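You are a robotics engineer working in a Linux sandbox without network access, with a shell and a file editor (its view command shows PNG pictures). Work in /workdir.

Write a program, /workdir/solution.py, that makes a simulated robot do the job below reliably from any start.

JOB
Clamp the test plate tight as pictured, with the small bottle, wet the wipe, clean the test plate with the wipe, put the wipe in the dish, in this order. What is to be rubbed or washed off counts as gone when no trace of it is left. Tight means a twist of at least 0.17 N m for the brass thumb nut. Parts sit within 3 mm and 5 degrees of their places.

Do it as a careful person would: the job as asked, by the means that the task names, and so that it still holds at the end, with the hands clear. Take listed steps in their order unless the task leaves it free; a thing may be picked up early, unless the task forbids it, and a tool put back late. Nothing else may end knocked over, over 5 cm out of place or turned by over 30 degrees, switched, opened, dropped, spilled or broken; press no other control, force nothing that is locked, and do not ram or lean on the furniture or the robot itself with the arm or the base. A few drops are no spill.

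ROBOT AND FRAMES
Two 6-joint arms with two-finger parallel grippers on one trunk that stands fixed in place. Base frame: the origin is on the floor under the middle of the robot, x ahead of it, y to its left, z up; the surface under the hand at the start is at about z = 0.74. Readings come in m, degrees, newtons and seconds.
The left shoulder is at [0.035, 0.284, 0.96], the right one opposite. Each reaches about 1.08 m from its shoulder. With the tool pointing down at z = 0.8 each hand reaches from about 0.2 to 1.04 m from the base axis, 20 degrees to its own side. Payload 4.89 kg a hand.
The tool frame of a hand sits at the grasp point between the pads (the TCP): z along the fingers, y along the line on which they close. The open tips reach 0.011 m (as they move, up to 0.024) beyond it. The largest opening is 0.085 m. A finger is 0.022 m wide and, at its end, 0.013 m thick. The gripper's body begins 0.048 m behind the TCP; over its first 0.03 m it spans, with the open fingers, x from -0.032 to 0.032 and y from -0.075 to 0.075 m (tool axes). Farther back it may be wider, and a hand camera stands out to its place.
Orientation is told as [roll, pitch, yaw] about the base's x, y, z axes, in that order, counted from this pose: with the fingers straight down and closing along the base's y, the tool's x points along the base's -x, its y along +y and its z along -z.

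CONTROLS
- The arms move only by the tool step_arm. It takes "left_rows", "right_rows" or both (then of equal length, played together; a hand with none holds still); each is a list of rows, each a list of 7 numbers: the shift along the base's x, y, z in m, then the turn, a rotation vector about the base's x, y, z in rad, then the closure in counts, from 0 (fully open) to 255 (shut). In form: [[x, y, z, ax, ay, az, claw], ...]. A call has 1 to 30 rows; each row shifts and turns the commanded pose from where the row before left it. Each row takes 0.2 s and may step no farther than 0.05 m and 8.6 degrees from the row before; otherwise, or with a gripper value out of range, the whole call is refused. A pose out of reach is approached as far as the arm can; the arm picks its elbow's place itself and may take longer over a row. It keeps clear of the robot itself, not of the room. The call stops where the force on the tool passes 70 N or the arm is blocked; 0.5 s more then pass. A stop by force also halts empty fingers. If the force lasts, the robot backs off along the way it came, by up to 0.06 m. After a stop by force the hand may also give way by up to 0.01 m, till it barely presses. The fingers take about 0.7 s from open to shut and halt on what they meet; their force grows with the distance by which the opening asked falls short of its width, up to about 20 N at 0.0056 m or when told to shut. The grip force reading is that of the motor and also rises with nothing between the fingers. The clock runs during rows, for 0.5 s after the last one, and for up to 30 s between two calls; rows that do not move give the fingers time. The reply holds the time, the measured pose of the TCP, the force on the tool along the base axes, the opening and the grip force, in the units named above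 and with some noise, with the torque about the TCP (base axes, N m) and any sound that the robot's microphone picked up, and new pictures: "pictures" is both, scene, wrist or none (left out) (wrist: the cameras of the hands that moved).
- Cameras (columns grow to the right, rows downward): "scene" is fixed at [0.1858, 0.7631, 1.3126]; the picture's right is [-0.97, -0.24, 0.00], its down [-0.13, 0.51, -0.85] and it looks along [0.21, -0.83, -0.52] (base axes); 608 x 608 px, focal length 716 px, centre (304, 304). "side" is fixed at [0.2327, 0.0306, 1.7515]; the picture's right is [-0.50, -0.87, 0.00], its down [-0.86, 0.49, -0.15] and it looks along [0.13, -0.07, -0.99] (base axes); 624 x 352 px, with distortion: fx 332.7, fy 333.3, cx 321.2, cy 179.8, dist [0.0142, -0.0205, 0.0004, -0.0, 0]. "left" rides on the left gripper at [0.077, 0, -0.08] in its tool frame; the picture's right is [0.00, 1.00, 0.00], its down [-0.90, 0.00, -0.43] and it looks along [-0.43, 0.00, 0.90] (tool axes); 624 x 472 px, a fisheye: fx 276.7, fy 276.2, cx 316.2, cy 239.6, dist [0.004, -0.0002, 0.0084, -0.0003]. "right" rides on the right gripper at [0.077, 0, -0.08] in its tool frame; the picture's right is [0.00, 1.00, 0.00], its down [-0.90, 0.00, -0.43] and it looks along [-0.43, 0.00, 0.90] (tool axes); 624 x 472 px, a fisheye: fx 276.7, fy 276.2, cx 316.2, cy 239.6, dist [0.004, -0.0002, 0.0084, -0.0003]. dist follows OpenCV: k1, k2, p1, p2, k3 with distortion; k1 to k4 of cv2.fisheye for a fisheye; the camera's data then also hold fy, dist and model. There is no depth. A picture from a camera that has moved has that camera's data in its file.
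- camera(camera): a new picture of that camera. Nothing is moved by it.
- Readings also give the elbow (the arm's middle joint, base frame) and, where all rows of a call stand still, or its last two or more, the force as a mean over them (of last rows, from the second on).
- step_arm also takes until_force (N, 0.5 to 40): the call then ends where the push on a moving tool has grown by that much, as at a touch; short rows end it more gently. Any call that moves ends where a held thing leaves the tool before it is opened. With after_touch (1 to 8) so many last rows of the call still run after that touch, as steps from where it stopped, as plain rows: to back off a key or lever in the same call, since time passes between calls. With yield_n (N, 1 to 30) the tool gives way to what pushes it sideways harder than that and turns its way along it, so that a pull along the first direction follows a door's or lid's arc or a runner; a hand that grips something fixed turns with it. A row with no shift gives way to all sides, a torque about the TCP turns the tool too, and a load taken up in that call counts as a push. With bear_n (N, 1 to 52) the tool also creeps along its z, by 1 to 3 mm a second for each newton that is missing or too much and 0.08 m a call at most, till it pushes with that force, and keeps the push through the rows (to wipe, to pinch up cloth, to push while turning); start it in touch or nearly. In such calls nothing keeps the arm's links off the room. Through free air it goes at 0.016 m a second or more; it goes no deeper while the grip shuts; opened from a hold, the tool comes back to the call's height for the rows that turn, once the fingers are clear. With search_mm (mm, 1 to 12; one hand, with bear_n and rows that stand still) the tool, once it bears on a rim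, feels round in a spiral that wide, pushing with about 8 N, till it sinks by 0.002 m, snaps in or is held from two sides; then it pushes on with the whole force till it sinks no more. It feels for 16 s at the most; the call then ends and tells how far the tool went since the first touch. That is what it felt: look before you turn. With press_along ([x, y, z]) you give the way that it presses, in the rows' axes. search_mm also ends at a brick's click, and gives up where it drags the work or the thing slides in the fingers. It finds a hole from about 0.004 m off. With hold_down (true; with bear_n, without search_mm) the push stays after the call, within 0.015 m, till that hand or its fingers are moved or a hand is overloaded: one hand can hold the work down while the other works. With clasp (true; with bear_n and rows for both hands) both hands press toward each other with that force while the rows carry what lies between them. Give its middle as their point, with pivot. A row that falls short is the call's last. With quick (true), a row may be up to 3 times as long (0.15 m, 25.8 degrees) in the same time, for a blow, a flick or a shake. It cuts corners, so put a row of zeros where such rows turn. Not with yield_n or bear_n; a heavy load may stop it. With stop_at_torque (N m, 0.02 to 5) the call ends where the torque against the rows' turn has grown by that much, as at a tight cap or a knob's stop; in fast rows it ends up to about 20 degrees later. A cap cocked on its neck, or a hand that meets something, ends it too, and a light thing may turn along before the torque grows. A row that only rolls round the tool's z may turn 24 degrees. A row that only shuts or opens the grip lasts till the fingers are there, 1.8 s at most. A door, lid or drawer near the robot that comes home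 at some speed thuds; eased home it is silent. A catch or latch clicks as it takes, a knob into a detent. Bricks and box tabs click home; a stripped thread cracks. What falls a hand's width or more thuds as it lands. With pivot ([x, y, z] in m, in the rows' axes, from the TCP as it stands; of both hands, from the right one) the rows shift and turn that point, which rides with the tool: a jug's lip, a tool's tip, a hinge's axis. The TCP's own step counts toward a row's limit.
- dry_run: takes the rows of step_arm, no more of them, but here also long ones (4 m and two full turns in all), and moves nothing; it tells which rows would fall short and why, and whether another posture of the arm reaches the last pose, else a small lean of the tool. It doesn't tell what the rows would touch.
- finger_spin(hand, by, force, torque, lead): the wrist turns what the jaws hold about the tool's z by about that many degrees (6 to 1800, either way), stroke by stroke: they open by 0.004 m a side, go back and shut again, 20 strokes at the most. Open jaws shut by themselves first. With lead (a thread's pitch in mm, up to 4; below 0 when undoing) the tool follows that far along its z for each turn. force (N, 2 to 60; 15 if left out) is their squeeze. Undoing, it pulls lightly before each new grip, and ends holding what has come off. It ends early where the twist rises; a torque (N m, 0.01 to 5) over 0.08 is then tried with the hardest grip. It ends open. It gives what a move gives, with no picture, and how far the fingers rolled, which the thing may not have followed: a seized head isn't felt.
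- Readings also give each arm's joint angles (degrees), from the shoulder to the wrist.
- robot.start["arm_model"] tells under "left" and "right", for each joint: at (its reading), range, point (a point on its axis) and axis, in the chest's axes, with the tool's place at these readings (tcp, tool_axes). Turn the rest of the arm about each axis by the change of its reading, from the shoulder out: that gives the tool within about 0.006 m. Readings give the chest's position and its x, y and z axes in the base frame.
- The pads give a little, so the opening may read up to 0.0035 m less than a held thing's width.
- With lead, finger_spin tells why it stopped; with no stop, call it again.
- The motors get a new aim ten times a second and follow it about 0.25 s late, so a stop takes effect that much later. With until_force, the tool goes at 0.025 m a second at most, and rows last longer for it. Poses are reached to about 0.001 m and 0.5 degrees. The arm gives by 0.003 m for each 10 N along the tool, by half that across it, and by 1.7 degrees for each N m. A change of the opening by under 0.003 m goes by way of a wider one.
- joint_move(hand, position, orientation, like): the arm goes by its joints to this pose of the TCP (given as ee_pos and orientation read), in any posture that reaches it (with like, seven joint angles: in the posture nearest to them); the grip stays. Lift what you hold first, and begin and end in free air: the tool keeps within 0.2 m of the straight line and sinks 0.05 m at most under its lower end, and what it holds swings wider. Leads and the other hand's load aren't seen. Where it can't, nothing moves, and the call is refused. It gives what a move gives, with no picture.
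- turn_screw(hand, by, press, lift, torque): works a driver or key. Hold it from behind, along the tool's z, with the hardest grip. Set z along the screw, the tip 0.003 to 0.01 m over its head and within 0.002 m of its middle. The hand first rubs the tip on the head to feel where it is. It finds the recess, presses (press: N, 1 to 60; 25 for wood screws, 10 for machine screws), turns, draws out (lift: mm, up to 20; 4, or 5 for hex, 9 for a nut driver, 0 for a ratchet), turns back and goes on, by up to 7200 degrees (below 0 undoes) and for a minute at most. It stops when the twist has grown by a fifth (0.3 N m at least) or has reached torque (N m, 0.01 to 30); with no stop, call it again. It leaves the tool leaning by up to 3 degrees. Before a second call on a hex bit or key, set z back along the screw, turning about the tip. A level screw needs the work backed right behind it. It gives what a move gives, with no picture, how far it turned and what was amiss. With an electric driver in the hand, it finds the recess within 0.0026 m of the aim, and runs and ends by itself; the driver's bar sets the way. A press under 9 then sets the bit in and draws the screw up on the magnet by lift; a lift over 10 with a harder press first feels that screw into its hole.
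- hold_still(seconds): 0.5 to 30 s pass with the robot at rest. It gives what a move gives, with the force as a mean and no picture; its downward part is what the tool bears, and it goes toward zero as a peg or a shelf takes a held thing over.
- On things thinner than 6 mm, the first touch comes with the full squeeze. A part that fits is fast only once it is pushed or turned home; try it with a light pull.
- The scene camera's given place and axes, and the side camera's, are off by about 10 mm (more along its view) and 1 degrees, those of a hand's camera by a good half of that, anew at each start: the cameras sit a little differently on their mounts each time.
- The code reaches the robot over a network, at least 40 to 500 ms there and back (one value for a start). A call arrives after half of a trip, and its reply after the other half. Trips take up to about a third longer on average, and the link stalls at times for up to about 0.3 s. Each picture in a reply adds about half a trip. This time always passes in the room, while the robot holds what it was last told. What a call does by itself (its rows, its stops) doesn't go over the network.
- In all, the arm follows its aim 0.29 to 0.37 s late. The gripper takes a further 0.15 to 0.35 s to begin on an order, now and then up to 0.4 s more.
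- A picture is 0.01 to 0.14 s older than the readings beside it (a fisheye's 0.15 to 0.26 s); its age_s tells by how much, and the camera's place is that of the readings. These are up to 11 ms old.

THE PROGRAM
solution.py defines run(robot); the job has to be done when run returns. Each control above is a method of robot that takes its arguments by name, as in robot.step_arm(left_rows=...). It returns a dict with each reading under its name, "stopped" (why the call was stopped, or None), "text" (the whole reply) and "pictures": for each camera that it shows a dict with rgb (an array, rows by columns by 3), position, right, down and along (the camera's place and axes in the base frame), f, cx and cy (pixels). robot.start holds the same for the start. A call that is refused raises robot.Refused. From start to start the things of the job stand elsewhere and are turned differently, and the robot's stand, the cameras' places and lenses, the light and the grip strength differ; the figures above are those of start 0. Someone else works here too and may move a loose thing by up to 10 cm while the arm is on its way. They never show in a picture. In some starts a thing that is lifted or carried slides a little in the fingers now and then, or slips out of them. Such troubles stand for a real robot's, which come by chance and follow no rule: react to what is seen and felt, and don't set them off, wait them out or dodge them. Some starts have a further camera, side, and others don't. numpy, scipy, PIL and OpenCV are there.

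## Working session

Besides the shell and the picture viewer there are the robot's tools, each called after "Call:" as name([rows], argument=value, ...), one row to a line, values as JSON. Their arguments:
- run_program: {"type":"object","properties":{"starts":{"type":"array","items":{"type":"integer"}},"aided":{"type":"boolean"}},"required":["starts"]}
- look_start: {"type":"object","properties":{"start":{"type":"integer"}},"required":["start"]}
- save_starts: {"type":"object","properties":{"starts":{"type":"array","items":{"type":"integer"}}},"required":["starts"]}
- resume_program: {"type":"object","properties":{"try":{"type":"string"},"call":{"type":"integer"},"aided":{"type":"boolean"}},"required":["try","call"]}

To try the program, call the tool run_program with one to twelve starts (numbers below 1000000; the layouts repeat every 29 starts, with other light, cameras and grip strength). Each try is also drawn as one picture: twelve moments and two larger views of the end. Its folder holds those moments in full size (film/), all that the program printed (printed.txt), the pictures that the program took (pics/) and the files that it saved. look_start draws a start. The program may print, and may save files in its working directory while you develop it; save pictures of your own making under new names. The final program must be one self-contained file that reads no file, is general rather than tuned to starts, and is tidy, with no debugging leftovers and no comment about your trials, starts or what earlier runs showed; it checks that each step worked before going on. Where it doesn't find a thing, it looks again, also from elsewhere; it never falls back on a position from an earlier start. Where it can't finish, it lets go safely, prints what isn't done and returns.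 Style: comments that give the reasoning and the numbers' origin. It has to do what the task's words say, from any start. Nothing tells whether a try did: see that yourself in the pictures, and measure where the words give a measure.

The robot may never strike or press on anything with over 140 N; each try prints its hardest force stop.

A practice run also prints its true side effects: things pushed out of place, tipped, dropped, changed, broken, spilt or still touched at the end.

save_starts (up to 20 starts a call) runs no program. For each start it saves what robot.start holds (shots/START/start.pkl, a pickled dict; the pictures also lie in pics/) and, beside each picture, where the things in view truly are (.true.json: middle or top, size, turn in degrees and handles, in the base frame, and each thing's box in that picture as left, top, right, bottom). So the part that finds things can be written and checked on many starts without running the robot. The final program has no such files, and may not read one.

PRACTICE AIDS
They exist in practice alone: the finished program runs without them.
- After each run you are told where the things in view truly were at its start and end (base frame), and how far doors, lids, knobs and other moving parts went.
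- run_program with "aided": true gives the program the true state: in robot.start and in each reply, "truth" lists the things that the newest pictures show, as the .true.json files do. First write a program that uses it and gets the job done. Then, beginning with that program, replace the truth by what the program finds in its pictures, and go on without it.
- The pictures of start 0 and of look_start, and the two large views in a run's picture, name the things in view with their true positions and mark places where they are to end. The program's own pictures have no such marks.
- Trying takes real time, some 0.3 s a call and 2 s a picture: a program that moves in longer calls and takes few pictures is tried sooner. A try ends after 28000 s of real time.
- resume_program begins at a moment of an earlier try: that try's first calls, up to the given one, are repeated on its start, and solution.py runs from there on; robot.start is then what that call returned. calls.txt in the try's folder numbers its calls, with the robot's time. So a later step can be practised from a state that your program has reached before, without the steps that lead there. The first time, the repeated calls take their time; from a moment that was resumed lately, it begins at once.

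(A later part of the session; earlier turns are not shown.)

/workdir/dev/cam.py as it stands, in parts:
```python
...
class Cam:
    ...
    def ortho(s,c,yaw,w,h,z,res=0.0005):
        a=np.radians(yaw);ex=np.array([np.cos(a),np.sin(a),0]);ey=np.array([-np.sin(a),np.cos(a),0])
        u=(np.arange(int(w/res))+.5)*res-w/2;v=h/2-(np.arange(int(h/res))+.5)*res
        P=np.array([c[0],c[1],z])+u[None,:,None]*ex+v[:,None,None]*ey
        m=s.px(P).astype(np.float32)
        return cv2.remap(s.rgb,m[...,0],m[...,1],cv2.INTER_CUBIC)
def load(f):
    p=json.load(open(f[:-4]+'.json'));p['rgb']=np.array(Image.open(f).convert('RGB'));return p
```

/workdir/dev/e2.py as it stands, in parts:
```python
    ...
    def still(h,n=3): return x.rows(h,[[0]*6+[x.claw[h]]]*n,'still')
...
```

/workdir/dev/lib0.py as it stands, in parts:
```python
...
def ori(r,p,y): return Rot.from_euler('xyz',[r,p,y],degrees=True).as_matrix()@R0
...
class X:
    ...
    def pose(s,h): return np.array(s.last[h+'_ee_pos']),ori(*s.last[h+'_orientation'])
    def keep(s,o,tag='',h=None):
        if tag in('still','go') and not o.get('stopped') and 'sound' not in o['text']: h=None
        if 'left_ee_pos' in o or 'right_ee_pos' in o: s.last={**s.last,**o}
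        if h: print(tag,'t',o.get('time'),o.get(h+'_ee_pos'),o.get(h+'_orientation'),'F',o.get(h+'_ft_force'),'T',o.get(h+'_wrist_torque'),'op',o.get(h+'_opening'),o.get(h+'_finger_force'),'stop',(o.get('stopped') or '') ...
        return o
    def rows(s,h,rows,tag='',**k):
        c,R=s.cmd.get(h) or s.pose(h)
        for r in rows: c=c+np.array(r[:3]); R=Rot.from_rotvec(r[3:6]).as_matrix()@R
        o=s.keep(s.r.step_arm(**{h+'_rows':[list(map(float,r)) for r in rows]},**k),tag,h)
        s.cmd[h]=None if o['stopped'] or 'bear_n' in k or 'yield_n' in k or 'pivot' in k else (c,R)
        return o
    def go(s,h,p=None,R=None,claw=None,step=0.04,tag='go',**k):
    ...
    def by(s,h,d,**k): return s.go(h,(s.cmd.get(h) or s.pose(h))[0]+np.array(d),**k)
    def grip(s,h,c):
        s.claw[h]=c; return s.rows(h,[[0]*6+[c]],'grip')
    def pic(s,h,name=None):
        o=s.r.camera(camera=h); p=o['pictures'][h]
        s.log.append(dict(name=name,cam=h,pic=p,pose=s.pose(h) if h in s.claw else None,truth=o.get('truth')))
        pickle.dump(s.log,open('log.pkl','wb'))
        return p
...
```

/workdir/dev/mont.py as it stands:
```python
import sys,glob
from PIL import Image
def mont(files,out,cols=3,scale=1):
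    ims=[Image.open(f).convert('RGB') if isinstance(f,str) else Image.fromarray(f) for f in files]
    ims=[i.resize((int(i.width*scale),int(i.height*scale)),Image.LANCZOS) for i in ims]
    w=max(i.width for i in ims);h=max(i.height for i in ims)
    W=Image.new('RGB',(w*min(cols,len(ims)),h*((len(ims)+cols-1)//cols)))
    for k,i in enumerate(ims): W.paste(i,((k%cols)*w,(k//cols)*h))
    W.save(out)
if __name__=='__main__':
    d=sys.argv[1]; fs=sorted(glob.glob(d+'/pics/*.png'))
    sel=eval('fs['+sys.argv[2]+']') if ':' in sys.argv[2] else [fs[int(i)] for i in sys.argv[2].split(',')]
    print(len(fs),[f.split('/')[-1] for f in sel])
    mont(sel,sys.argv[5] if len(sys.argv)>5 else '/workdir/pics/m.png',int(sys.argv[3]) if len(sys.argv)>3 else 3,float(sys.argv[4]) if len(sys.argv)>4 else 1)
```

View /workdir/pics/m.png

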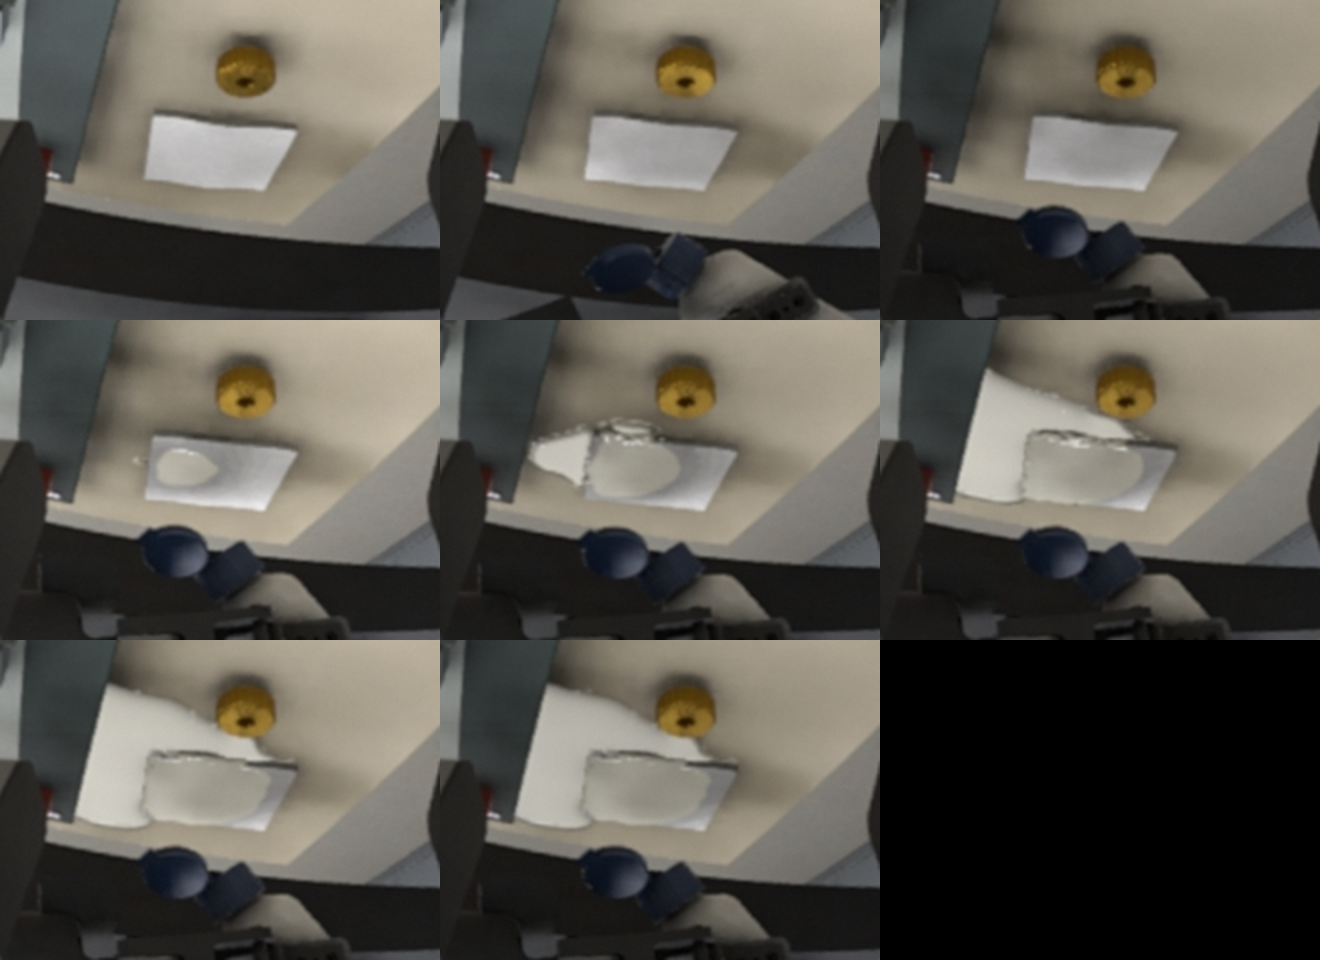

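```bash
cd /workdir; cat > dev/e11.py <<'EOF'
def run(robot):
    x=X(robot); h='right'; x.claw[h]=116
    p,R=x.pose(h); noz=(np.array([0.524,-0.283,0.993])-p)@R; ax=R[2,:]
    def to(n,R,tag='go'):
        p0,Rc=x.cmd.get(h) or x.pose(h); n0=p0+Rc@noz; w=Rot.from_matrix(R@Rc.T).as_rotvec()
        k=int(max(1,np.ceil(np.linalg.norm(w)/.13),np.ceil(np.linalg.norm(n-n0)/.03))); rows=[]
        for i in range(1,k+1):
            Ri=Rot.from_rotvec(w*i/k).as_matrix()@Rc; pi=n0+(n-n0)*i/k-Ri@noz; rows.append([*(pi-p0),*(w/k),x.claw[h]]); p0=pi
        x.rows(h,rows,tag)
    W=np.array([.302,-.272,0])
    def look():
        x.keep(robot.hold_still(seconds=1.5),'hold',h); x.pic('left')
    to(np.array([.45,-.26,1.0]),ori(0,-30,90))
    to(np.array([.35,-.26,.95]),ori(0,0,90))
    to(W+[0,0,.87],ori(0,30,90))
    x.go('left',R=ori(0,0,0)); x.go('left',[.58,.0,.95],ori(0,0,-80)); x.go('left',[0.48,-0.21,0.85],ori(0,-20,-160))
    to(W+[0,0,.80],ori(0,60,90))
    to(W+[0,0,.778],ori(0,80,90)); look()
    for c in(117,118,119,120):
        x.grip(h,c); x.pic('left'); look()
    look();look()
    x.grip(h,116); look()
    to(W+[0,0,.80],ori(0,60,90)); to(W+[0,0,.87],ori(0,30,90)); look()
    x.go('left',[.58,.0,.95],ori(0,0,-80)); x.go('left',[.5,.3,1.0],ori(0,0,0))
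    to(np.array([.35,-.26,.95]),ori(0,0,90)); to(np.array([.45,-.26,1.0]),ori(0,-30,90)); x.go(h,p,R)
    x.by(h,[0,0,-.09]); x.by(h,[0,0,-.02],until_force=3,tag='down'); x.grip(h,0); x.by(h,-R[:,2]*.09); x.by(h,[0,0,.1]); x.go(h,R=ori(0,0,45)); x.go(h,[.31,-.3,1.0],ori(0,0,0))
    x.go(h,[.302,-.26,.85],ori(0,0,8)); x.still(h); x.pic(h); print(x.log[-1]['truth'])
EOF
cat dev/lib0.py dev/e11.py > solution.py
```

```text
(no output)
```

Call:
resume_program(try="012_start3", call=154, aided=true)

```text
start 3: the program ran to its end; ended at 417 s after 52 calls; force stops 0; side effects: none; picture: runs/015_start3/film.png
truly, at the start (base frame, m): test plate middle [0.346, 0.209, 0.749], turned -89.0 degrees; head clamp bar middle [0.461, 0.255, 0.746], turned -92.0 degrees; tail clamp bar middle [0.523, 0.138, 0.747], turned -85.0 degrees; brass thumb nut middle [0.391, -0.246, 0.747], turned -42.0 degrees; brass thumb nut middle [0.582, 0.122, 0.747], turned -120.0 degrees; small bottle middle [0.524, -0.283, 0.813], turned -145.0 degrees; wipe middle [0.302, -0.26, 0.743]; waste top [0.559, -0.142, 0.744], turned -110.0 degrees; small bottle flip lid middle [0.542, -0.309, 0.902], turned to 130.0 degrees (shut 0.0, open 140.0); small bottle cap middle [0.524, -0.283, 0.88], turned -145.0 degrees; keeper cap middle [0.402, 0.59, 0.874], turned -90.0 degrees; scrap tray middle [0.402, 0.455, 0.757], turned -90.0 degrees; dish middle [0.559, -0.142, 0.751], turned -110.0 degrees; leaflet middle [0.751, 0.035, 0.873], turned -91.0 degrees; leaflet middle [0.691, 0.695, 0.873], turned -90.0 degrees; gum pipe middle [0.402, 0.695, 0.853], turned -90.0 degrees
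truly, at the end (base frame, m): test plate middle [0.353, -0.05, 0.765], turned -90.0 degrees; head clamp bar middle [0.406, -0.049, 0.763], turned -90.0 degrees; tail clamp bar middle [0.289, -0.05, 0.764], turned -90.0 degrees; brass thumb nut middle [0.391, -0.246, 0.747], turned -42.0 degrees; brass thumb nut middle [0.406, 0.01, 0.777], turned -142.0 degrees; small bottle middle [0.524, -0.281, 0.813], turned -142.0 degrees; wipe middle [0.302, -0.26, 0.742]; waste top [0.559, -0.142, 0.744], turned -110.0 degrees; small bottle cap middle [0.524, -0.281, 0.88], turned -142.0 degrees; small bottle flip lid middle [0.543, -0.305, 0.902], turned to 129.9 degrees (shut 0.0, open 140.0); dish middle [0.559, -0.142, 0.751], turned -110.0 degrees; scrap tray middle [0.402, 0.455, 0.757], turned -90.0 degrees; keeper cap middle [0.402, 0.59, 0.874], turned -90.0 degrees; leaflet middle [0.751, 0.035, 0.873], turned -91.0 degrees; gum pipe middle [0.402, 0.695, 0.853], turned -90.0 degrees; steel roller middle [0.402, 0.695, 0.819], turned -90.0 degrees
truly, parts that move: small bottle flip lid turns from 0 (shut) to 140 (open) degrees: 130 at the start, 129.9 to 130 on the way, 129.9 at the end
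r along as the tool got []
grip t 407.3 [0.5243, -0.2874, 0.8331] [0.1, -60.0, 89.7] F [-0.6, -1.1, -0.9] T [-0.01, 0.04, 0.03] op 0.0854 0.0 stop  []
[{'name': 'test plate', 'centre': [0.353, -0.05, 0.765], 'size': [0.2, 0.15, 0.018], 'yaw': -90.0, 'tilt': 0, 'foot_top_z': [0.756, 0.774]}, {'name': 'head clamp bar', 'centre': [0.406, -0.049, 0.763], 'size': [0.19, 0.022, 0.013], 'yaw': -90.0, 'tilt': 0, 'foot_top_z': [0.757, 0.77]}, {'name': 'tail clamp bar', 'centre': [0.289, -0.05, 0.764], 'size': [0.24, 0.018, 0.015], 'yaw': -90.0, 'tilt': 0, 'foot_top_z': [0.757, 0.772]}, {'name': 'brass thumb nut', 'centre': [0.391, -0.246, 0.747], 'size': [0.025, 0.025, 0.015], 'yaw': -42.0, 'tilt': 0, 'foot_top_z': [0.74, 0.755]}, {'name': 'brass thumb nut', 'centre': [0.406, 0.01, 0.777], 'size': [0.025, 0.025, 0.015], 'yaw': -142.0, 'tilt': 0, 'foot_top_z': [0.77, 0.785]}, {'name': 'small bottle', 'centre': [0.524, -0.281, 0.813], 'size': [0.05, 0.049, 0.146], 'yaw': -142.0, 'tilt': 0, 'foot_top_z': [0.74, 0.886]}, {'name': 'wipe', 'centre': [0.302, -0.26, 0.742], 'corners': [[0.259, -0.228, 0.743], [0.27, -0.303, 0.743], [0.345, -0.292, 0.743], [0.334, -0.217, 0.743]], 'top_z': 0.743}, {'name': 'waste', 'top': [0.559, -0.142, 0.744], 'size': [0.124, 0.104], 'yaw': -110.0}, {'name': 'small bottle cap', 'centre': [0.524, -0.281, 0.88], 'size': [0.032, 0.032, 0.019], 'yaw': -142.0, 'tilt': 0, 'foot_top_z': [0.87, 0.889]}, {'name': 'small bottle flip lid', 'centre': [0.543, -0.305, 0.902], 'handles': [[0.551, -0.315, 0.915]], 'moves': 'turns', 'axis': [0.79, 0.62, 0.0], 'pivot': [0.535, -0.295, 0.89], 'now': 129.9, 'shut_open': [0.0, 140.0]}, {'name': 'dish', 'centre': [0.559, -0.142, 0.751], 'size': [0.13, 0.11, 0.022], 'yaw': -110.0, 'tilt': 0, 'foot_top_z': [0.74, 0.762]}, {'name':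 'scrap tray', 'centre': [0.402, 0.455, 0.757], 'size': [0.13, 0.29, 0.035], 'yaw': -90.0, 'tilt': 0, 'foot_top_z': [0.74, 0.775]}, {'name': 'keeper cap', 'centre': [0.402, 0.59, 0.874], 'size': [0.024, 0.038, 0.024], 'yaw': -90.0, 'tilt': 0, 'foot_top_z': [0.862, 0.886]}, {'name': 'leaflet', 'centre': [0.751, 0.035, 0.873], 'size': [0.42, 0.193, 0.265], 'yaw': -91.0, 'tilt': 0, 'foot_top_z': [0.74, 1.005]}, {'name': 'gum pipe', 'centre': [0.402, 0.695, 0.853], 'size': [0.226, 0.028, 0.018], 'yaw': -90.0, 'tilt': 0, 'foot_top_z': [0.844, 0.862]}, {'name': 'steel roller', 'centre': [0.402, 0.695, 0.819], 'size': [0.24, 0.03, 0.03], 'yaw': -90.0, 'tilt': 0, 'foot_top_z': [0.804, 0.834]}]
```

```bash
cd /workdir; cat runs/015_start3/printed.txt | grep -v "^\[{" | cut -c1-250; python3 - <<'EOF'
import sys,pickle; sys.path.insert(0,'dev')
from cam import *; from mont import mont
L=pickle.load(open('runs/015_start3/log.pkl','rb'))
ims=[]
for l in L:
    c=Cam(l['pic']); ims.append(c.ortho([.302,-.26],-90,.14,.14,.744,0.0005))
mont(ims,'pics/m.png',5,1)
EOF
```

```text
hold t 364.7 [0.3029, -0.3105, 0.8326] [1.6, 80.2, 92.0] F [0.4, 1.0, -1.2] T [0.02, 0.03, 0.01] op 0.0482 10.5 stop  []
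grip t 365.9 [0.3029, -0.3105, 0.8325] [1.6, 80.2, 92.0] F [0.3, -0.5, -1.3] T [0.02, -0.01, -0.02] op 0.0482 11.1 stop  []
hold t 368.1 [0.3029, -0.3105, 0.8325] [1.6, 80.2, 92.0] F [-0.3, 0.5, -2.4] T [-0.01, -0.04, 0.03] op 0.0482 10.6 stop  []
grip t 369.1 [0.3029, -0.3105, 0.8325] [1.6, 80.2, 92.0] F [-0.7, -0.1, -2.1] T [-0.02, 0.02, -0.02] op 0.0482 10.5 stop  []
hold t 371.3 [0.3029, -0.3105, 0.8325] [1.6, 80.2, 92.0] F [-1.0, 0.5, -2.7] T [-0.02, 0.0, -0.01] op 0.0482 10.4 stop  []
grip t 372.4 [0.3029, -0.3105, 0.8325] [1.6, 80.2, 92.0] F [0.1, -0.2, -2.1] T [-0.04, 0.01, 0.03] op 0.0482 10.6 stop  []
hold t 374.6 [0.3029, -0.3105, 0.8325] [1.6, 80.2, 92.0] F [-0.3, -0.3, -1.2] T [0.04, -0.01, 0.0] op 0.0482 11.0 stop  []
grip t 376.4 [0.3029, -0.3105, 0.8323] [1.7, 80.2, 92.0] F [-0.1, 0.2, -1.7] T [0.01, -0.02, 0.0] op 0.0482 13.1 stop  []
hold t 378.6 [0.3029, -0.3105, 0.8323] [1.7, 80.2, 92.0] F [-0.1, 0.0, -1.6] T [-0.01, 0.02, 0.02] op 0.0482 12.4 stop  []
hold t 380.8 [0.3029, -0.3105, 0.8323] [1.7, 80.2, 92.0] F [0.3, 0.2, -1.2] T [0.03, 0.03, -0.02] op 0.0482 12.4 stop  []
hold t 383.0 [0.3029, -0.3105, 0.8323] [1.7, 80.2, 92.0] F [0.1, 0.9, -2.0] T [-0.01, 0.04, 0.0] op 0.0482 12.8 stop  []
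grip t 384.8 [0.3029, -0.3105, 0.8326] [1.7, 80.2, 92.0] F [0.2, -0.2, -2.0] T [-0.01, 0.01, -0.01] op 0.0482 9.1 stop  []
hold t 386.9 [0.3029, -0.3105, 0.8326] [1.7, 80.2, 92.0] F [0.3, 0.3, -2.1] T [0.01, -0.01, 0.0] op 0.0482 8.7 stop  []
hold t 392.3 [0.3024, -0.3385, 0.8754] [-0.3, 30.2, 90.0] F [0.4, -0.2, -1.7] T [0.02, -0.02, 0.02] op 0.0482 8.5 stop  []
down t 405.8 [0.5244, -0.2875, 0.8329] [0.1, -60.0, 89.7] F [-0.1, -0.5, -1.8] T [0.0, 0.01, -0.05] op 0.0482 8.7 stop stopped in row 1 (right hand): the force on the tool changed by as much as was asked; the commanded pose now lies on the row's line
grip t 407.3 [0.5243, -0.2874, 0.8331] [0.1, -60.0, 89.7] F [-0.6, -1.1, -0.9] T [-0.01, 0.04, 0.03] op 0.0854 0.0 stop  []
```

View /workdir/pics/m.png

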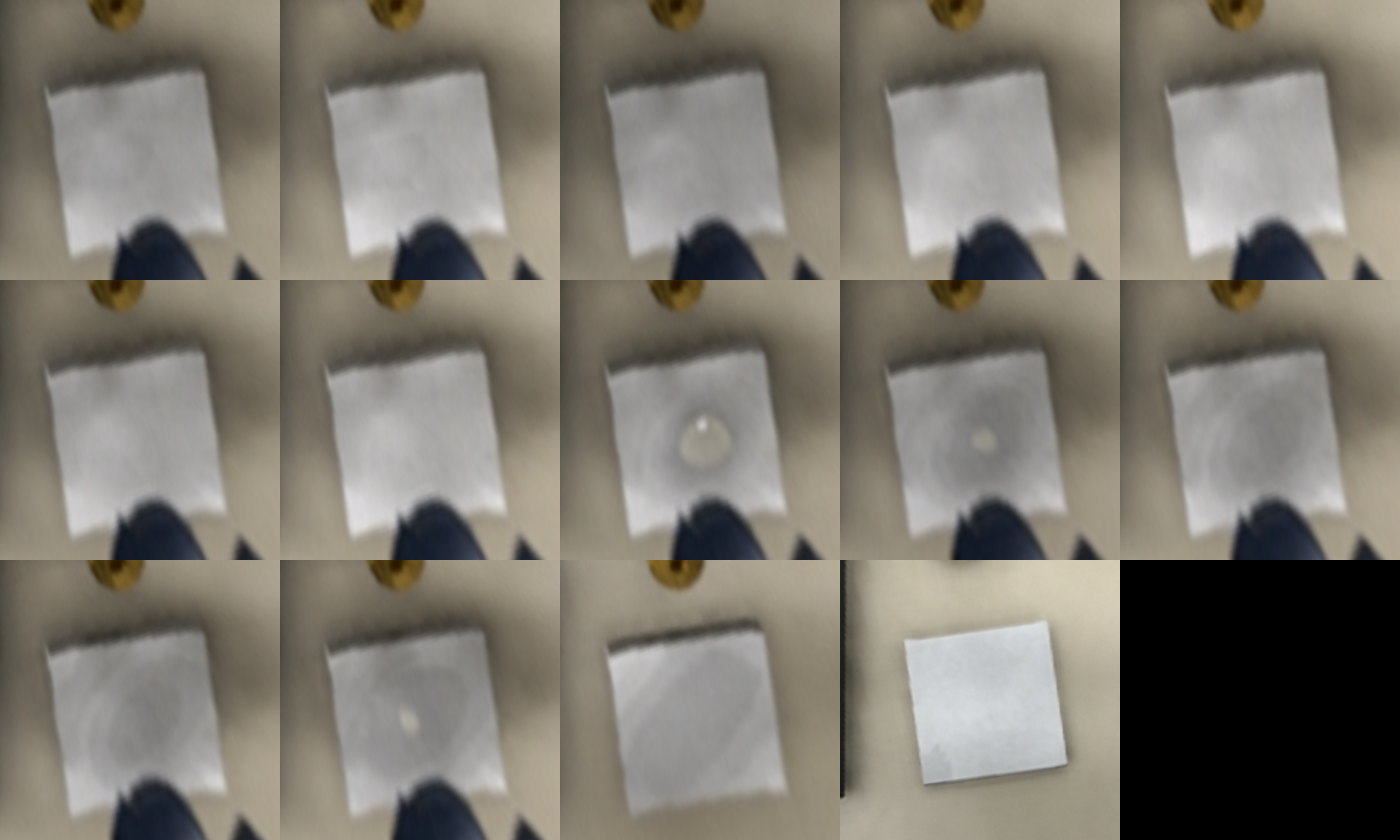

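```bash
cd /workdir; tail -3 runs/015_start3/calls.txt; cat > dev/e12.py <<'EOF'
def run(robot):
    x=X(robot); h='right'
    def w(): print([t for t in x.log[-1]['truth'] if t['name'] in('wipe',)])
    x.go('left',[.5,-.05,.95],ori(0,0,-80)); x.go('left',[0.48,-0.18,0.83],ori(0,-30,-155))
    x.go(h,[.302,-.26,.775],ori(0,0,8),claw=130); x.by(h,[0,0,-.02],until_force=3,tag='down'); x.pic('left')
    x.rows(h,[[0]*6+[130]]*3+[[0]*6+[255]]*7,'pinch',bear_n=5); x.claw[h]=255; x.pic('left'); w()
    x.by(h,[0,0,.04],tag='up'); x.pic('left'); x.pic(h); w()
    x.go('left',[.55,.05,.9],ori(0,-20,-100)); x.go('left',[.38,.16,.86],ori(0,-25,-90))
    x.go(h,[.35,-.12,.84],ori(0,0,90)); x.still(h); x.pic('left'); x.pic(h)
    x.go(h,[.35,-.05,.80],ori(0,0,90)); x.by(h,[0,0,-.03],until_force=3,tag='down'); x.pic('left'); x.pic(h); w()
    r=lambda dx,dy,n:[[dx/n,dy/n,0,0,0,0,255]]*n
    x.rows(h,r(0,0,2)+r(0,.04,4)+r(0,-.08,8)+r(0,.08,8)+r(0,-.04,4),'rub',bear_n=6); x.pic('left'); x.pic(h); w()
    x.by(h,[0,0,.05]); x.by(h,[0,-.07,0]); x.still(h); x.pic('left'); x.pic(h); w()
EOF
cat dev/lib0.py dev/e12.py > solution.py
```

```text
204 416.3 s step_arm
205 417.3 s step_arm
206 417.4 s camera
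```

Call:
resume_program(try="015_start3", call=205, aided=true)

```text
start 3: the program ran to its end; ended at 454 s after 28 calls; force stops 0; side effects: none; picture: runs/016_start3/film.png
truly, at the start (base frame, m): test plate middle [0.346, 0.209, 0.749], turned -89.0 degrees; head clamp bar middle [0.461, 0.255, 0.746], turned -92.0 degrees; tail clamp bar middle [0.523, 0.138, 0.747], turned -85.0 degrees; brass thumb nut middle [0.391, -0.246, 0.747], turned -42.0 degrees; brass thumb nut middle [0.582, 0.122, 0.747], turned -120.0 degrees; small bottle middle [0.524, -0.283, 0.813], turned -145.0 degrees; wipe middle [0.302, -0.26, 0.743]; waste top [0.559, -0.142, 0.744], turned -110.0 degrees; small bottle flip lid middle [0.542, -0.309, 0.902], turned to 130.0 degrees (shut 0.0, open 140.0); small bottle cap middle [0.524, -0.283, 0.88], turned -145.0 degrees; keeper cap middle [0.402, 0.59, 0.874], turned -90.0 degrees; scrap tray middle [0.402, 0.455, 0.757], turned -90.0 degrees; dish middle [0.559, -0.142, 0.751], turned -110.0 degrees; leaflet middle [0.751, 0.035, 0.873], turned -91.0 degrees; leaflet middle [0.691, 0.695, 0.873], turned -90.0 degrees; gum pipe middle [0.402, 0.695, 0.853], turned -90.0 degrees
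truly, at the end (base frame, m): test plate middle [0.353, -0.05, 0.765], turned -90.0 degrees; head clamp bar middle [0.406, -0.049, 0.763], turned -90.0 degrees; tail clamp bar middle [0.289, -0.05, 0.764], turned -90.0 degrees; brass thumb nut middle [0.391, -0.246, 0.747], turned -42.0 degrees; brass thumb nut middle [0.406, 0.01, 0.777], turned -142.0 degrees; small bottle middle [0.524, -0.283, 0.813], turned -143.0 degrees; wipe middle [0.303, -0.259, 0.742]; waste top [0.559, -0.142, 0.744], turned -110.0 degrees; dish middle [0.559, -0.142, 0.751], turned -110.0 degrees; small bottle cap middle [0.524, -0.283, 0.88], turned -143.0 degrees; small bottle flip lid middle [0.543, -0.307, 0.902], turned to 129.9 degrees (shut 0.0, open 140.0); scrap tray middle [0.402, 0.455, 0.757], turned -90.0 degrees; leaflet middle [0.751, 0.035, 0.873], turned -91.0 degrees; keeper cap middle [0.402, 0.59, 0.874], turned -90.0 degrees
truly, parts that move: small bottle flip lid turns from 0 (shut) to 140 (open) degrees: 130 at the start, 129.9 to 130 on the way, 129.9 at the end
down t 426.3 [0.3025, -0.2594, 0.766] [0.0, -0.1, 7.8] F [0.5, 0.1, 1.9] T [0.0, 0.0, 0.03] op 0.0419 0.3 stop stopped in row 1 (right hand): the force on the tool changed by as much as was asked; the commanded pose now lies on the row's line, as far along as the tool got []
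pinch t 430.6 [0.303, -0.2591, 0.7676] [0.1, 0.2, 7.7] F [0.1, -0.8, 5.1] T [0.01, -0.02, 0.02] op 0.0001 34.5 stop  []
[{'name': 'wipe', 'centre': [0.303, -0.259, 0.742], 'corners': [[0.271, -0.231, 0.742], [0.287, -0.298, 0.744], [0.337, -0.287, 0.743], [0.321, -0.221, 0.743]], 'top_z': 0.744}]
up t 431.8 [0.3025, -0.2597, 0.8063] [0.2, 0.1, 7.7] F [0.1, 0.1, 0.3] T [0.02, 0.0, 0.0] op 0.0001 34.5 stop  []
[{'name': 'wipe', 'centre': [0.303, -0.259, 0.742], 'corners': [[0.27, -0.23, 0.742], [0.283, -0.299, 0.743], [0.337, -0.288, 0.743], [0.323, -0.22, 0.743]], 'top_z': 0.743}]
down t 443.6 [0.3505, -0.0502, 0.7805] [-0.1, -0.1, 90.2] F [0.3, 0.1, 0.6] T [0.0, -0.05, 0.0] op 0.0001 32.7 stop stopped in row 1 (right hand): the force on the tool changed by as much as was asked; the commanded pose now lies on the row's line, as far along as the tool got []
[{'name': 'wipe', 'centre': [0.303, -0.259, 0.742], 'corners': [[0.27, -0.23, 0.742], [0.283, -0.299, 0.743], [0.337, -0.288, 0.743], [0.323, -0.22, 0.743]], 'top_z': 0.743}]
rub t 449.8 [0.3505, -0.049, 0.7805] [-0.2, -0.3, 90.2] F [-0.4, 2.4, 5.9] T [0.05, -0.01, -0.01] op 0.0001 33.1 stop  []
[{'name': 'wipe', 'centre': [0.303, -0.259, 0.742], 'corners': [[0.27, -0.23, 0.742], [0.283, -0.299, 0.743], [0.337, -0.288, 0.743], [0.323, -0.22, 0.743]], 'top_z': 0.743}]
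[{'name': 'wipe', 'centre': [0.303, -0.259, 0.742], 'corners': [[0.27, -0.23, 0.742], [0.283, -0.299, 0.743], [0.337, -0.288, 0.743], [0.323, -0.22, 0.743]], 'top_z': 0.743}]
```

```bash
cd /workdir; python3 dev/mont.py runs/016_start3 -12: 3 0.75
```

```text
12 ['250_left.png', '252_left.png', '254_left.png', '255_right.png', '260_left.png', '261_right.png', '264_left.png', '265_right.png', '268_left.png', '269_right.png', '273_left.png', '274_right.png']
```

View /workdir/pics/m.png

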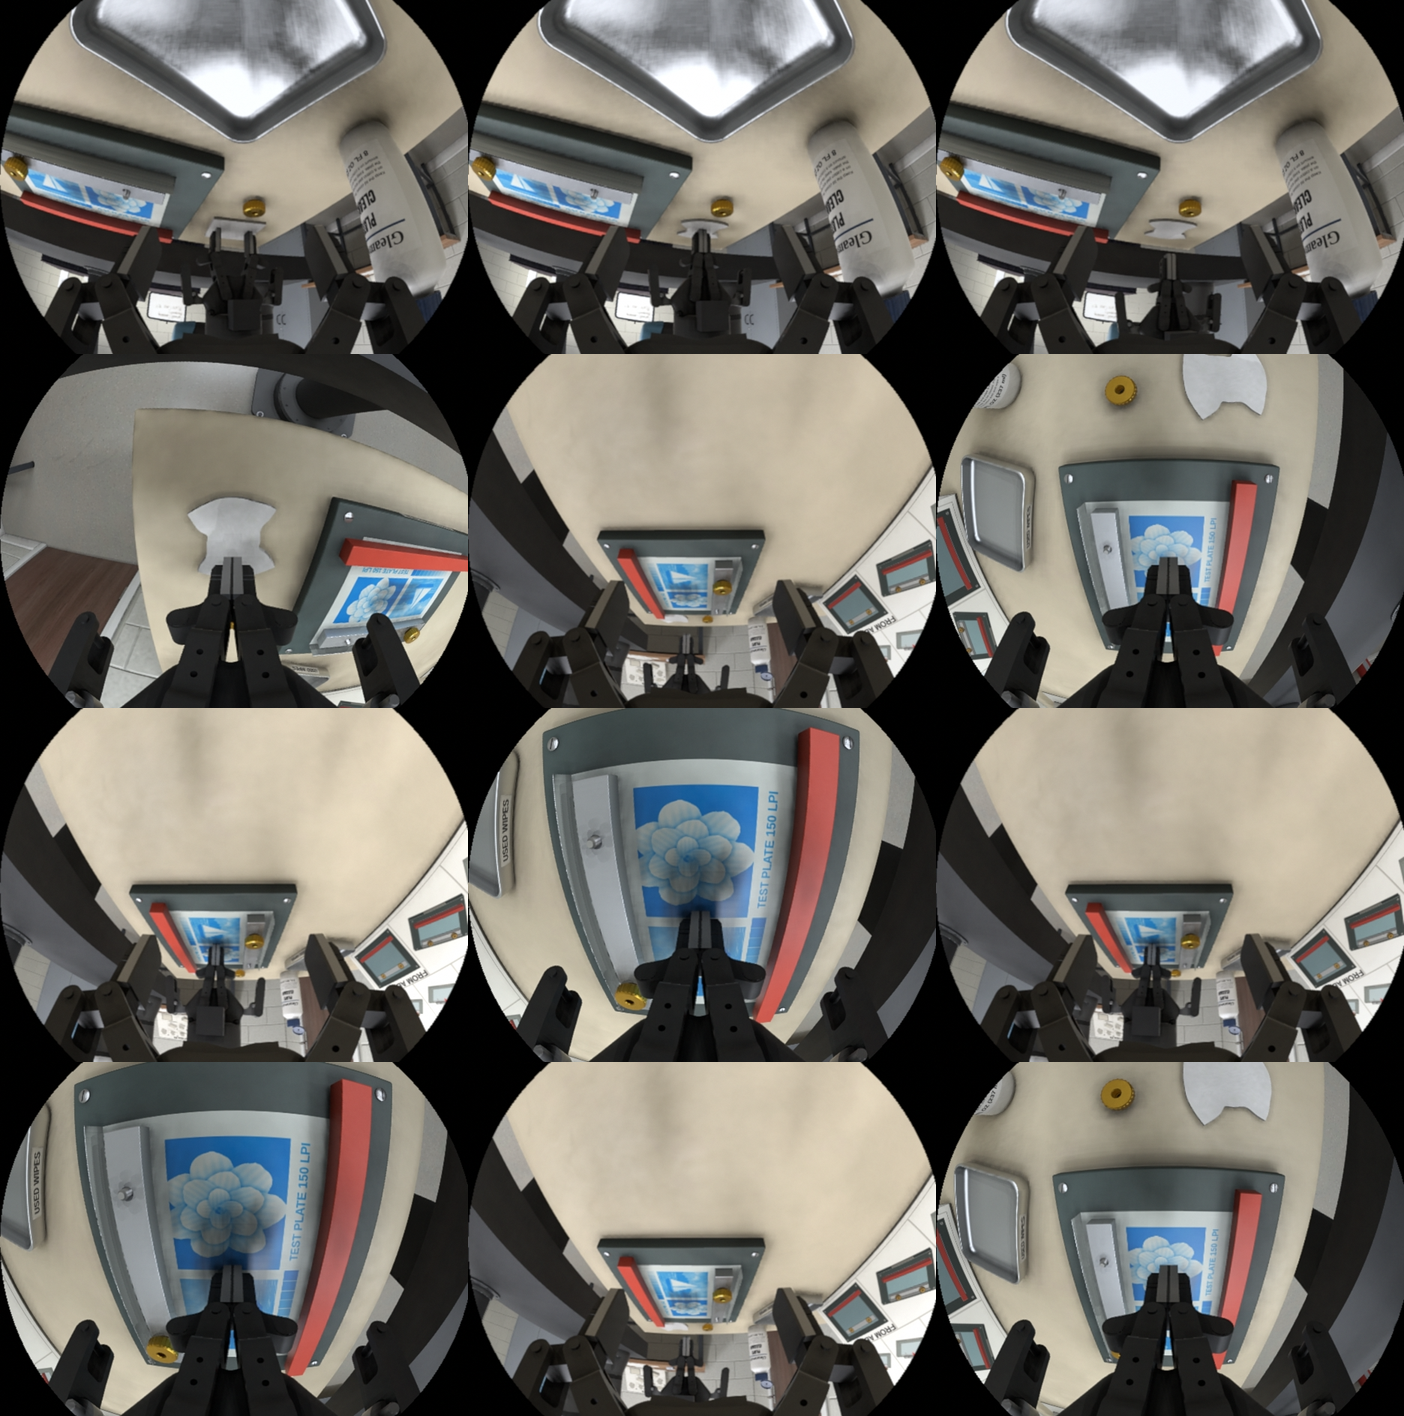

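```bash
cd /workdir; cat > dev/e12.py <<'EOF'
C0=70; BN=15
def run(robot):
    x=X(robot); h='right'
    def w(): print([t for t in x.log[-1]['truth'] if t['name'] in('wipe',)])
    x.go('left',[.5,-.05,.95],ori(0,0,-80)); x.go('left',[0.43,-0.22,0.80],ori(0,-50,-165))
    x.go(h,[.302,-.26,.775],ori(0,0,8),claw=C0); x.by(h,[0,0,-.02],until_force=3,tag='down'); x.pic('left')
    x.rows(h,[[0]*6+[C0]]*5,'press',bear_n=BN); x.pic('left'); w()
    for c in (130,190,255):
        x.rows(h,[[0]*6+[c]]*5,'pinch',bear_n=BN); x.claw[h]=255; x.pic('left'); x.pic(h); w()
    x.by(h,[0,0,.04],tag='up'); x.pic('left'); x.pic(h); w()
EOF
cat dev/lib0.py dev/e12.py > solution.py
```

```text
(no output)
```

Call:
resume_program(try="015_start3", call=205, aided=true)

```text
start 3: the program ran to its end; ended at 438 s after 19 calls; force stops 0; side effects: none; picture: runs/017_start3/film.png
truly, at the start (base frame, m): test plate middle [0.346, 0.209, 0.749], turned -89.0 degrees; head clamp bar middle [0.461, 0.255, 0.746], turned -92.0 degrees; tail clamp bar middle [0.523, 0.138, 0.747], turned -85.0 degrees; brass thumb nut middle [0.391, -0.246, 0.747], turned -42.0 degrees; brass thumb nut middle [0.582, 0.122, 0.747], turned -120.0 degrees; small bottle middle [0.524, -0.283, 0.813], turned -145.0 degrees; wipe middle [0.302, -0.26, 0.743]; waste top [0.559, -0.142, 0.744], turned -110.0 degrees; small bottle flip lid middle [0.542, -0.309, 0.902], turned to 130.0 degrees (shut 0.0, open 140.0); small bottle cap middle [0.524, -0.283, 0.88], turned -145.0 degrees; keeper cap middle [0.402, 0.59, 0.874], turned -90.0 degrees; scrap tray middle [0.402, 0.455, 0.757], turned -90.0 degrees; dish middle [0.559, -0.142, 0.751], turned -110.0 degrees; leaflet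 middle [0.751, 0.035, 0.873], turned -91.0 degrees; leaflet middle [0.691, 0.695, 0.873], turned -90.0 degrees; gum pipe middle [0.402, 0.695, 0.853], turned -90.0 degrees
truly, at the end (base frame, m): test plate middle [0.353, -0.05, 0.765], turned -90.0 degrees; head clamp bar middle [0.406, -0.049, 0.763], turned -90.0 degrees; tail clamp bar middle [0.289, -0.05, 0.764], turned -90.0 degrees; brass thumb nut middle [0.391, -0.246, 0.747], turned -42.0 degrees; brass thumb nut middle [0.406, 0.01, 0.777], turned -142.0 degrees; small bottle middle [0.524, -0.283, 0.813], turned -143.0 degrees; wipe middle [0.301, -0.244, 0.743]; waste top [0.559, -0.142, 0.744], turned -110.0 degrees; small bottle cap middle [0.524, -0.283, 0.88], turned -143.0 degrees; dish middle [0.559, -0.142, 0.751], turned -110.0 degrees; small bottle flip lid middle [0.543, -0.307, 0.902], turned to 129.9 degrees (shut 0.0, open 140.0); leaflet middle [0.751, 0.035, 0.873], turned -91.0 degrees
truly, parts that move: small bottle flip lid turns from 0 (shut) to 140 (open) degrees: 130 at the start, 129.9 to 130 on the way, 129.9 at the end
down t 426.2 [0.3034, -0.2594, 0.7617] [-0.1, 0.0, 7.7] F [0.5, 0.1, 3.3] T [0.0, 0.0, 0.03] op 0.0617 1.6 stop stopped in row 1 (right hand): the force on the tool changed by as much as was asked; the commanded pose now lies on the row's line, as far along as the tool got []
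press t 427.9 [0.3035, -0.259, 0.7577] [0.0, -0.2, 7.8] F [-3.7, 0.2, 25.2] T [0.04, 0.11, 0.01] op 0.0634 7.3 stop  ["right hand out of reach, approached as far as the arm can: row 4 (row 4: the arm would meet the robot's body; short by 0.0 m and 0.0 degrees)"]
[{'name': 'wipe', 'centre': [0.303, -0.26, 0.742], 'corners': [[0.263, -0.226, 0.742], [0.273, -0.301, 0.743], [0.342, -0.293, 0.742], [0.332, -0.218, 0.742]], 'top_z': 0.743}]
pinch t 430.4 [0.3035, -0.2593, 0.7621] [0.0, -0.1, 7.8] F [-0.9, -1.5, 18.2] T [0.0, 0.12, -0.01] op 0.0425 5.0 stop  []
[{'name': 'wipe', 'centre': [0.303, -0.259, 0.742], 'corners': [[0.268, -0.229, 0.742], [0.282, -0.299, 0.743], [0.338, -0.288, 0.742], [0.322, -0.22, 0.742]], 'top_z': 0.743}]
pinch t 433.2 [0.3027, -0.2587, 0.7639] [0.0, 0.0, 7.8] F [-3.0, -0.4, 15.3] T [0.01, 0.04, 0.01] op 0.0235 7.0 stop  []
[{'name': 'wipe', 'centre': [0.302, -0.259, 0.742], 'corners': [[0.269, -0.237, 0.742], [0.277, -0.287, 0.742], [0.338, -0.276, 0.742], [0.329, -0.233, 0.742]], 'top_z': 0.742}]
pinch t 435.8 [0.303, -0.2588, 0.7642] [0.0, 0.0, 8.2] F [-3.2, -0.3, 13.9] T [-0.01, 0.09, 0.11] op 0.0119 41.3 stop  []
[{'name': 'wipe', 'centre': [0.302, -0.259, 0.742], 'corners': [[0.268, -0.244, 0.742], [0.278, -0.283, 0.742], [0.339, -0.269, 0.743], [0.329, -0.238, 0.742]], 'top_z': 0.743}]
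up t 437.3 [0.3025, -0.2598, 0.8003] [0.0, -0.1, 8.2] F [0.1, 0.0, -0.3] T [-0.01, 0.0, 0.09] op 0.0115 39.4 stop  []
[{'name': 'wipe', 'centre': [0.301, -0.244, 0.742], 'corners': [[0.264, -0.225, 0.742], [0.276, -0.274, 0.746], [0.337, -0.26, 0.742], [0.328, -0.215, 0.742]], 'top_z': 0.747}]
```

```bash
cd /workdir; python3 dev/mont.py runs/017_start3 -10: 3 0.75
```

```text
10 ['250_left.png', '252_left.png', '254_left.png', '255_right.png', '257_left.png', '258_right.png', '260_left.png', '261_right.png', '263_left.png', '264_right.png']
```

View /workdir/pics/m.png

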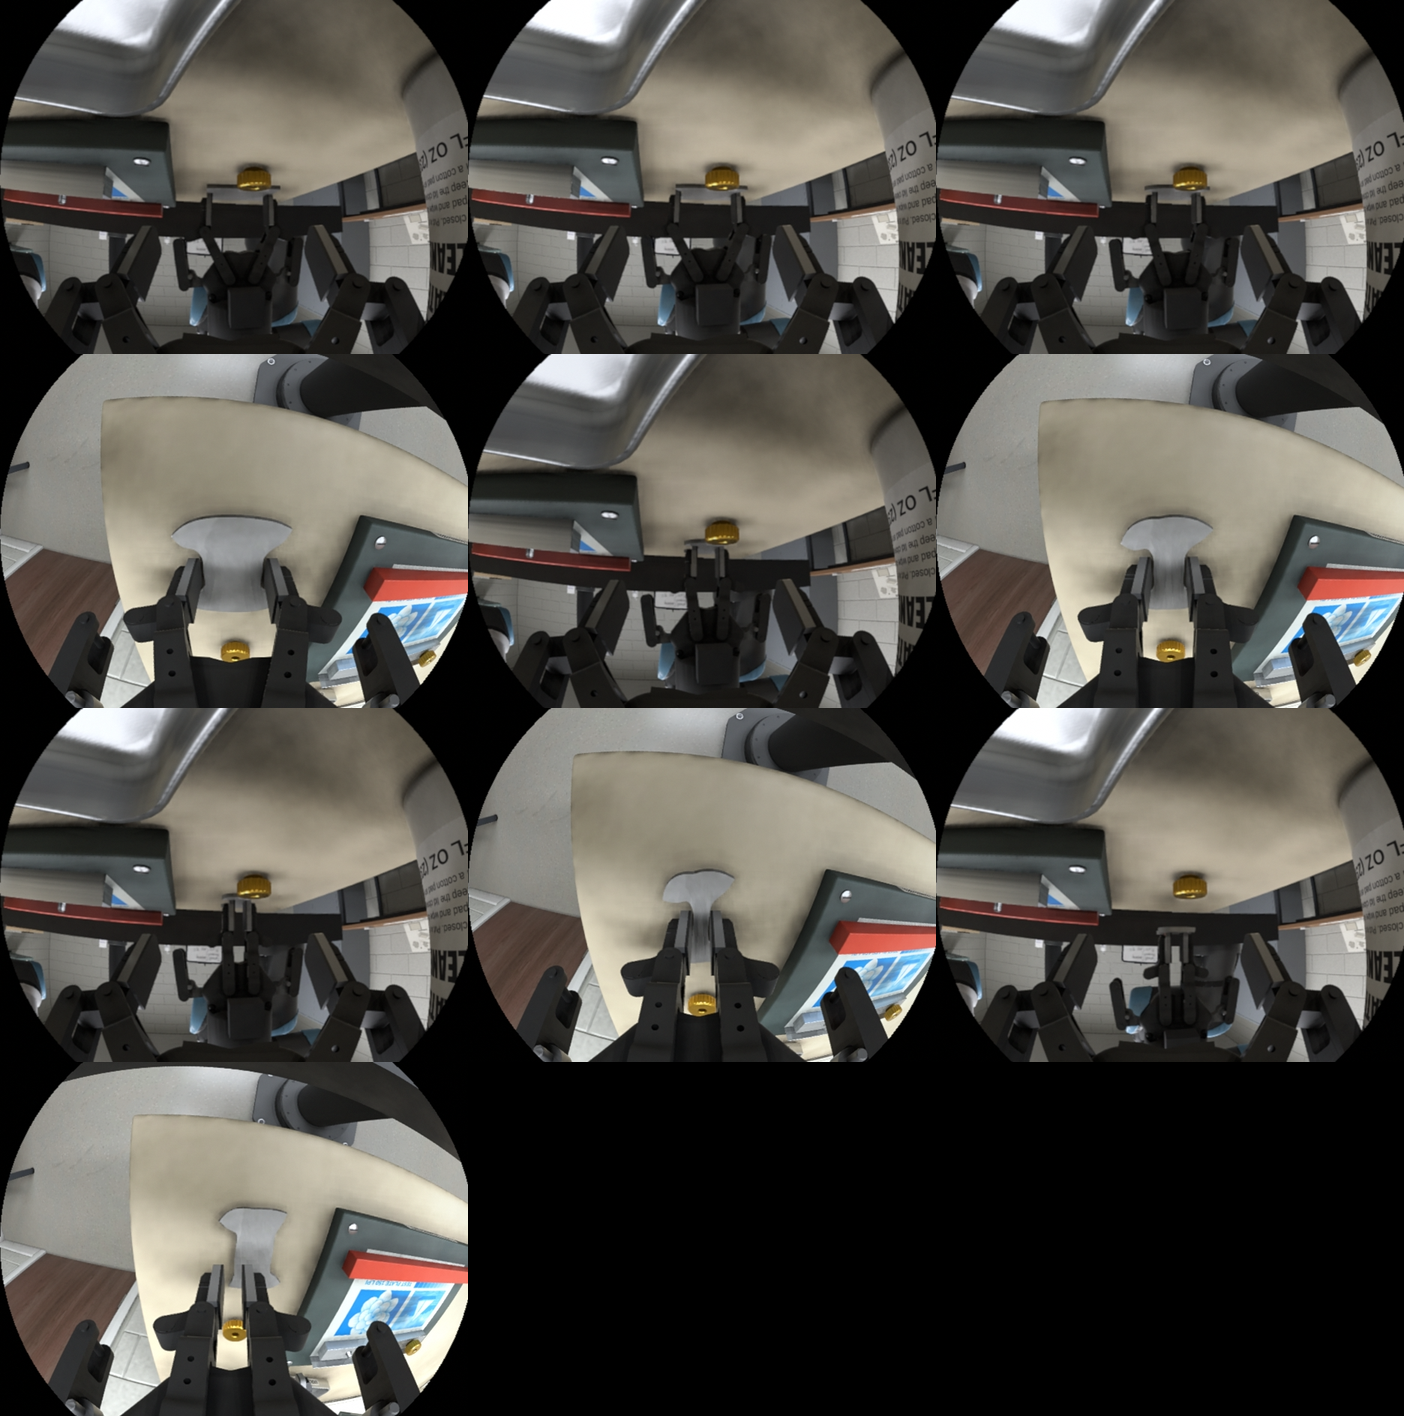

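```bash
cd /workdir; cat > dev/e12.py <<'EOF'
C0=150; BN=14
def run(robot):
    x=X(robot); h='right'
    def w(): print([t for t in x.log[-1]['truth'] if t['name'] in('wipe',)])
    x.go(h,[.302,-.26,.80],ori(0,0,98),claw=C0);x.go(h,[.302,-.26,.772]); x.by(h,[0,0,-.02],until_force=3,tag='down'); x.pic(h)
    x.rows(h,[[0]*6+[C0]]*5,'press',bear_n=BN); x.pic(h); w()
    for c in (190,220,255):
        x.rows(h,[[0]*6+[c]]*5,'pinch',bear_n=BN); x.claw[h]=255; x.pic(h); w()
    x.by(h,[0,0,.04],tag='up'); x.still(h,5); x.pic(h); w()
EOF
cat dev/lib0.py dev/e12.py > solution.py
```

```text
(no output)
```

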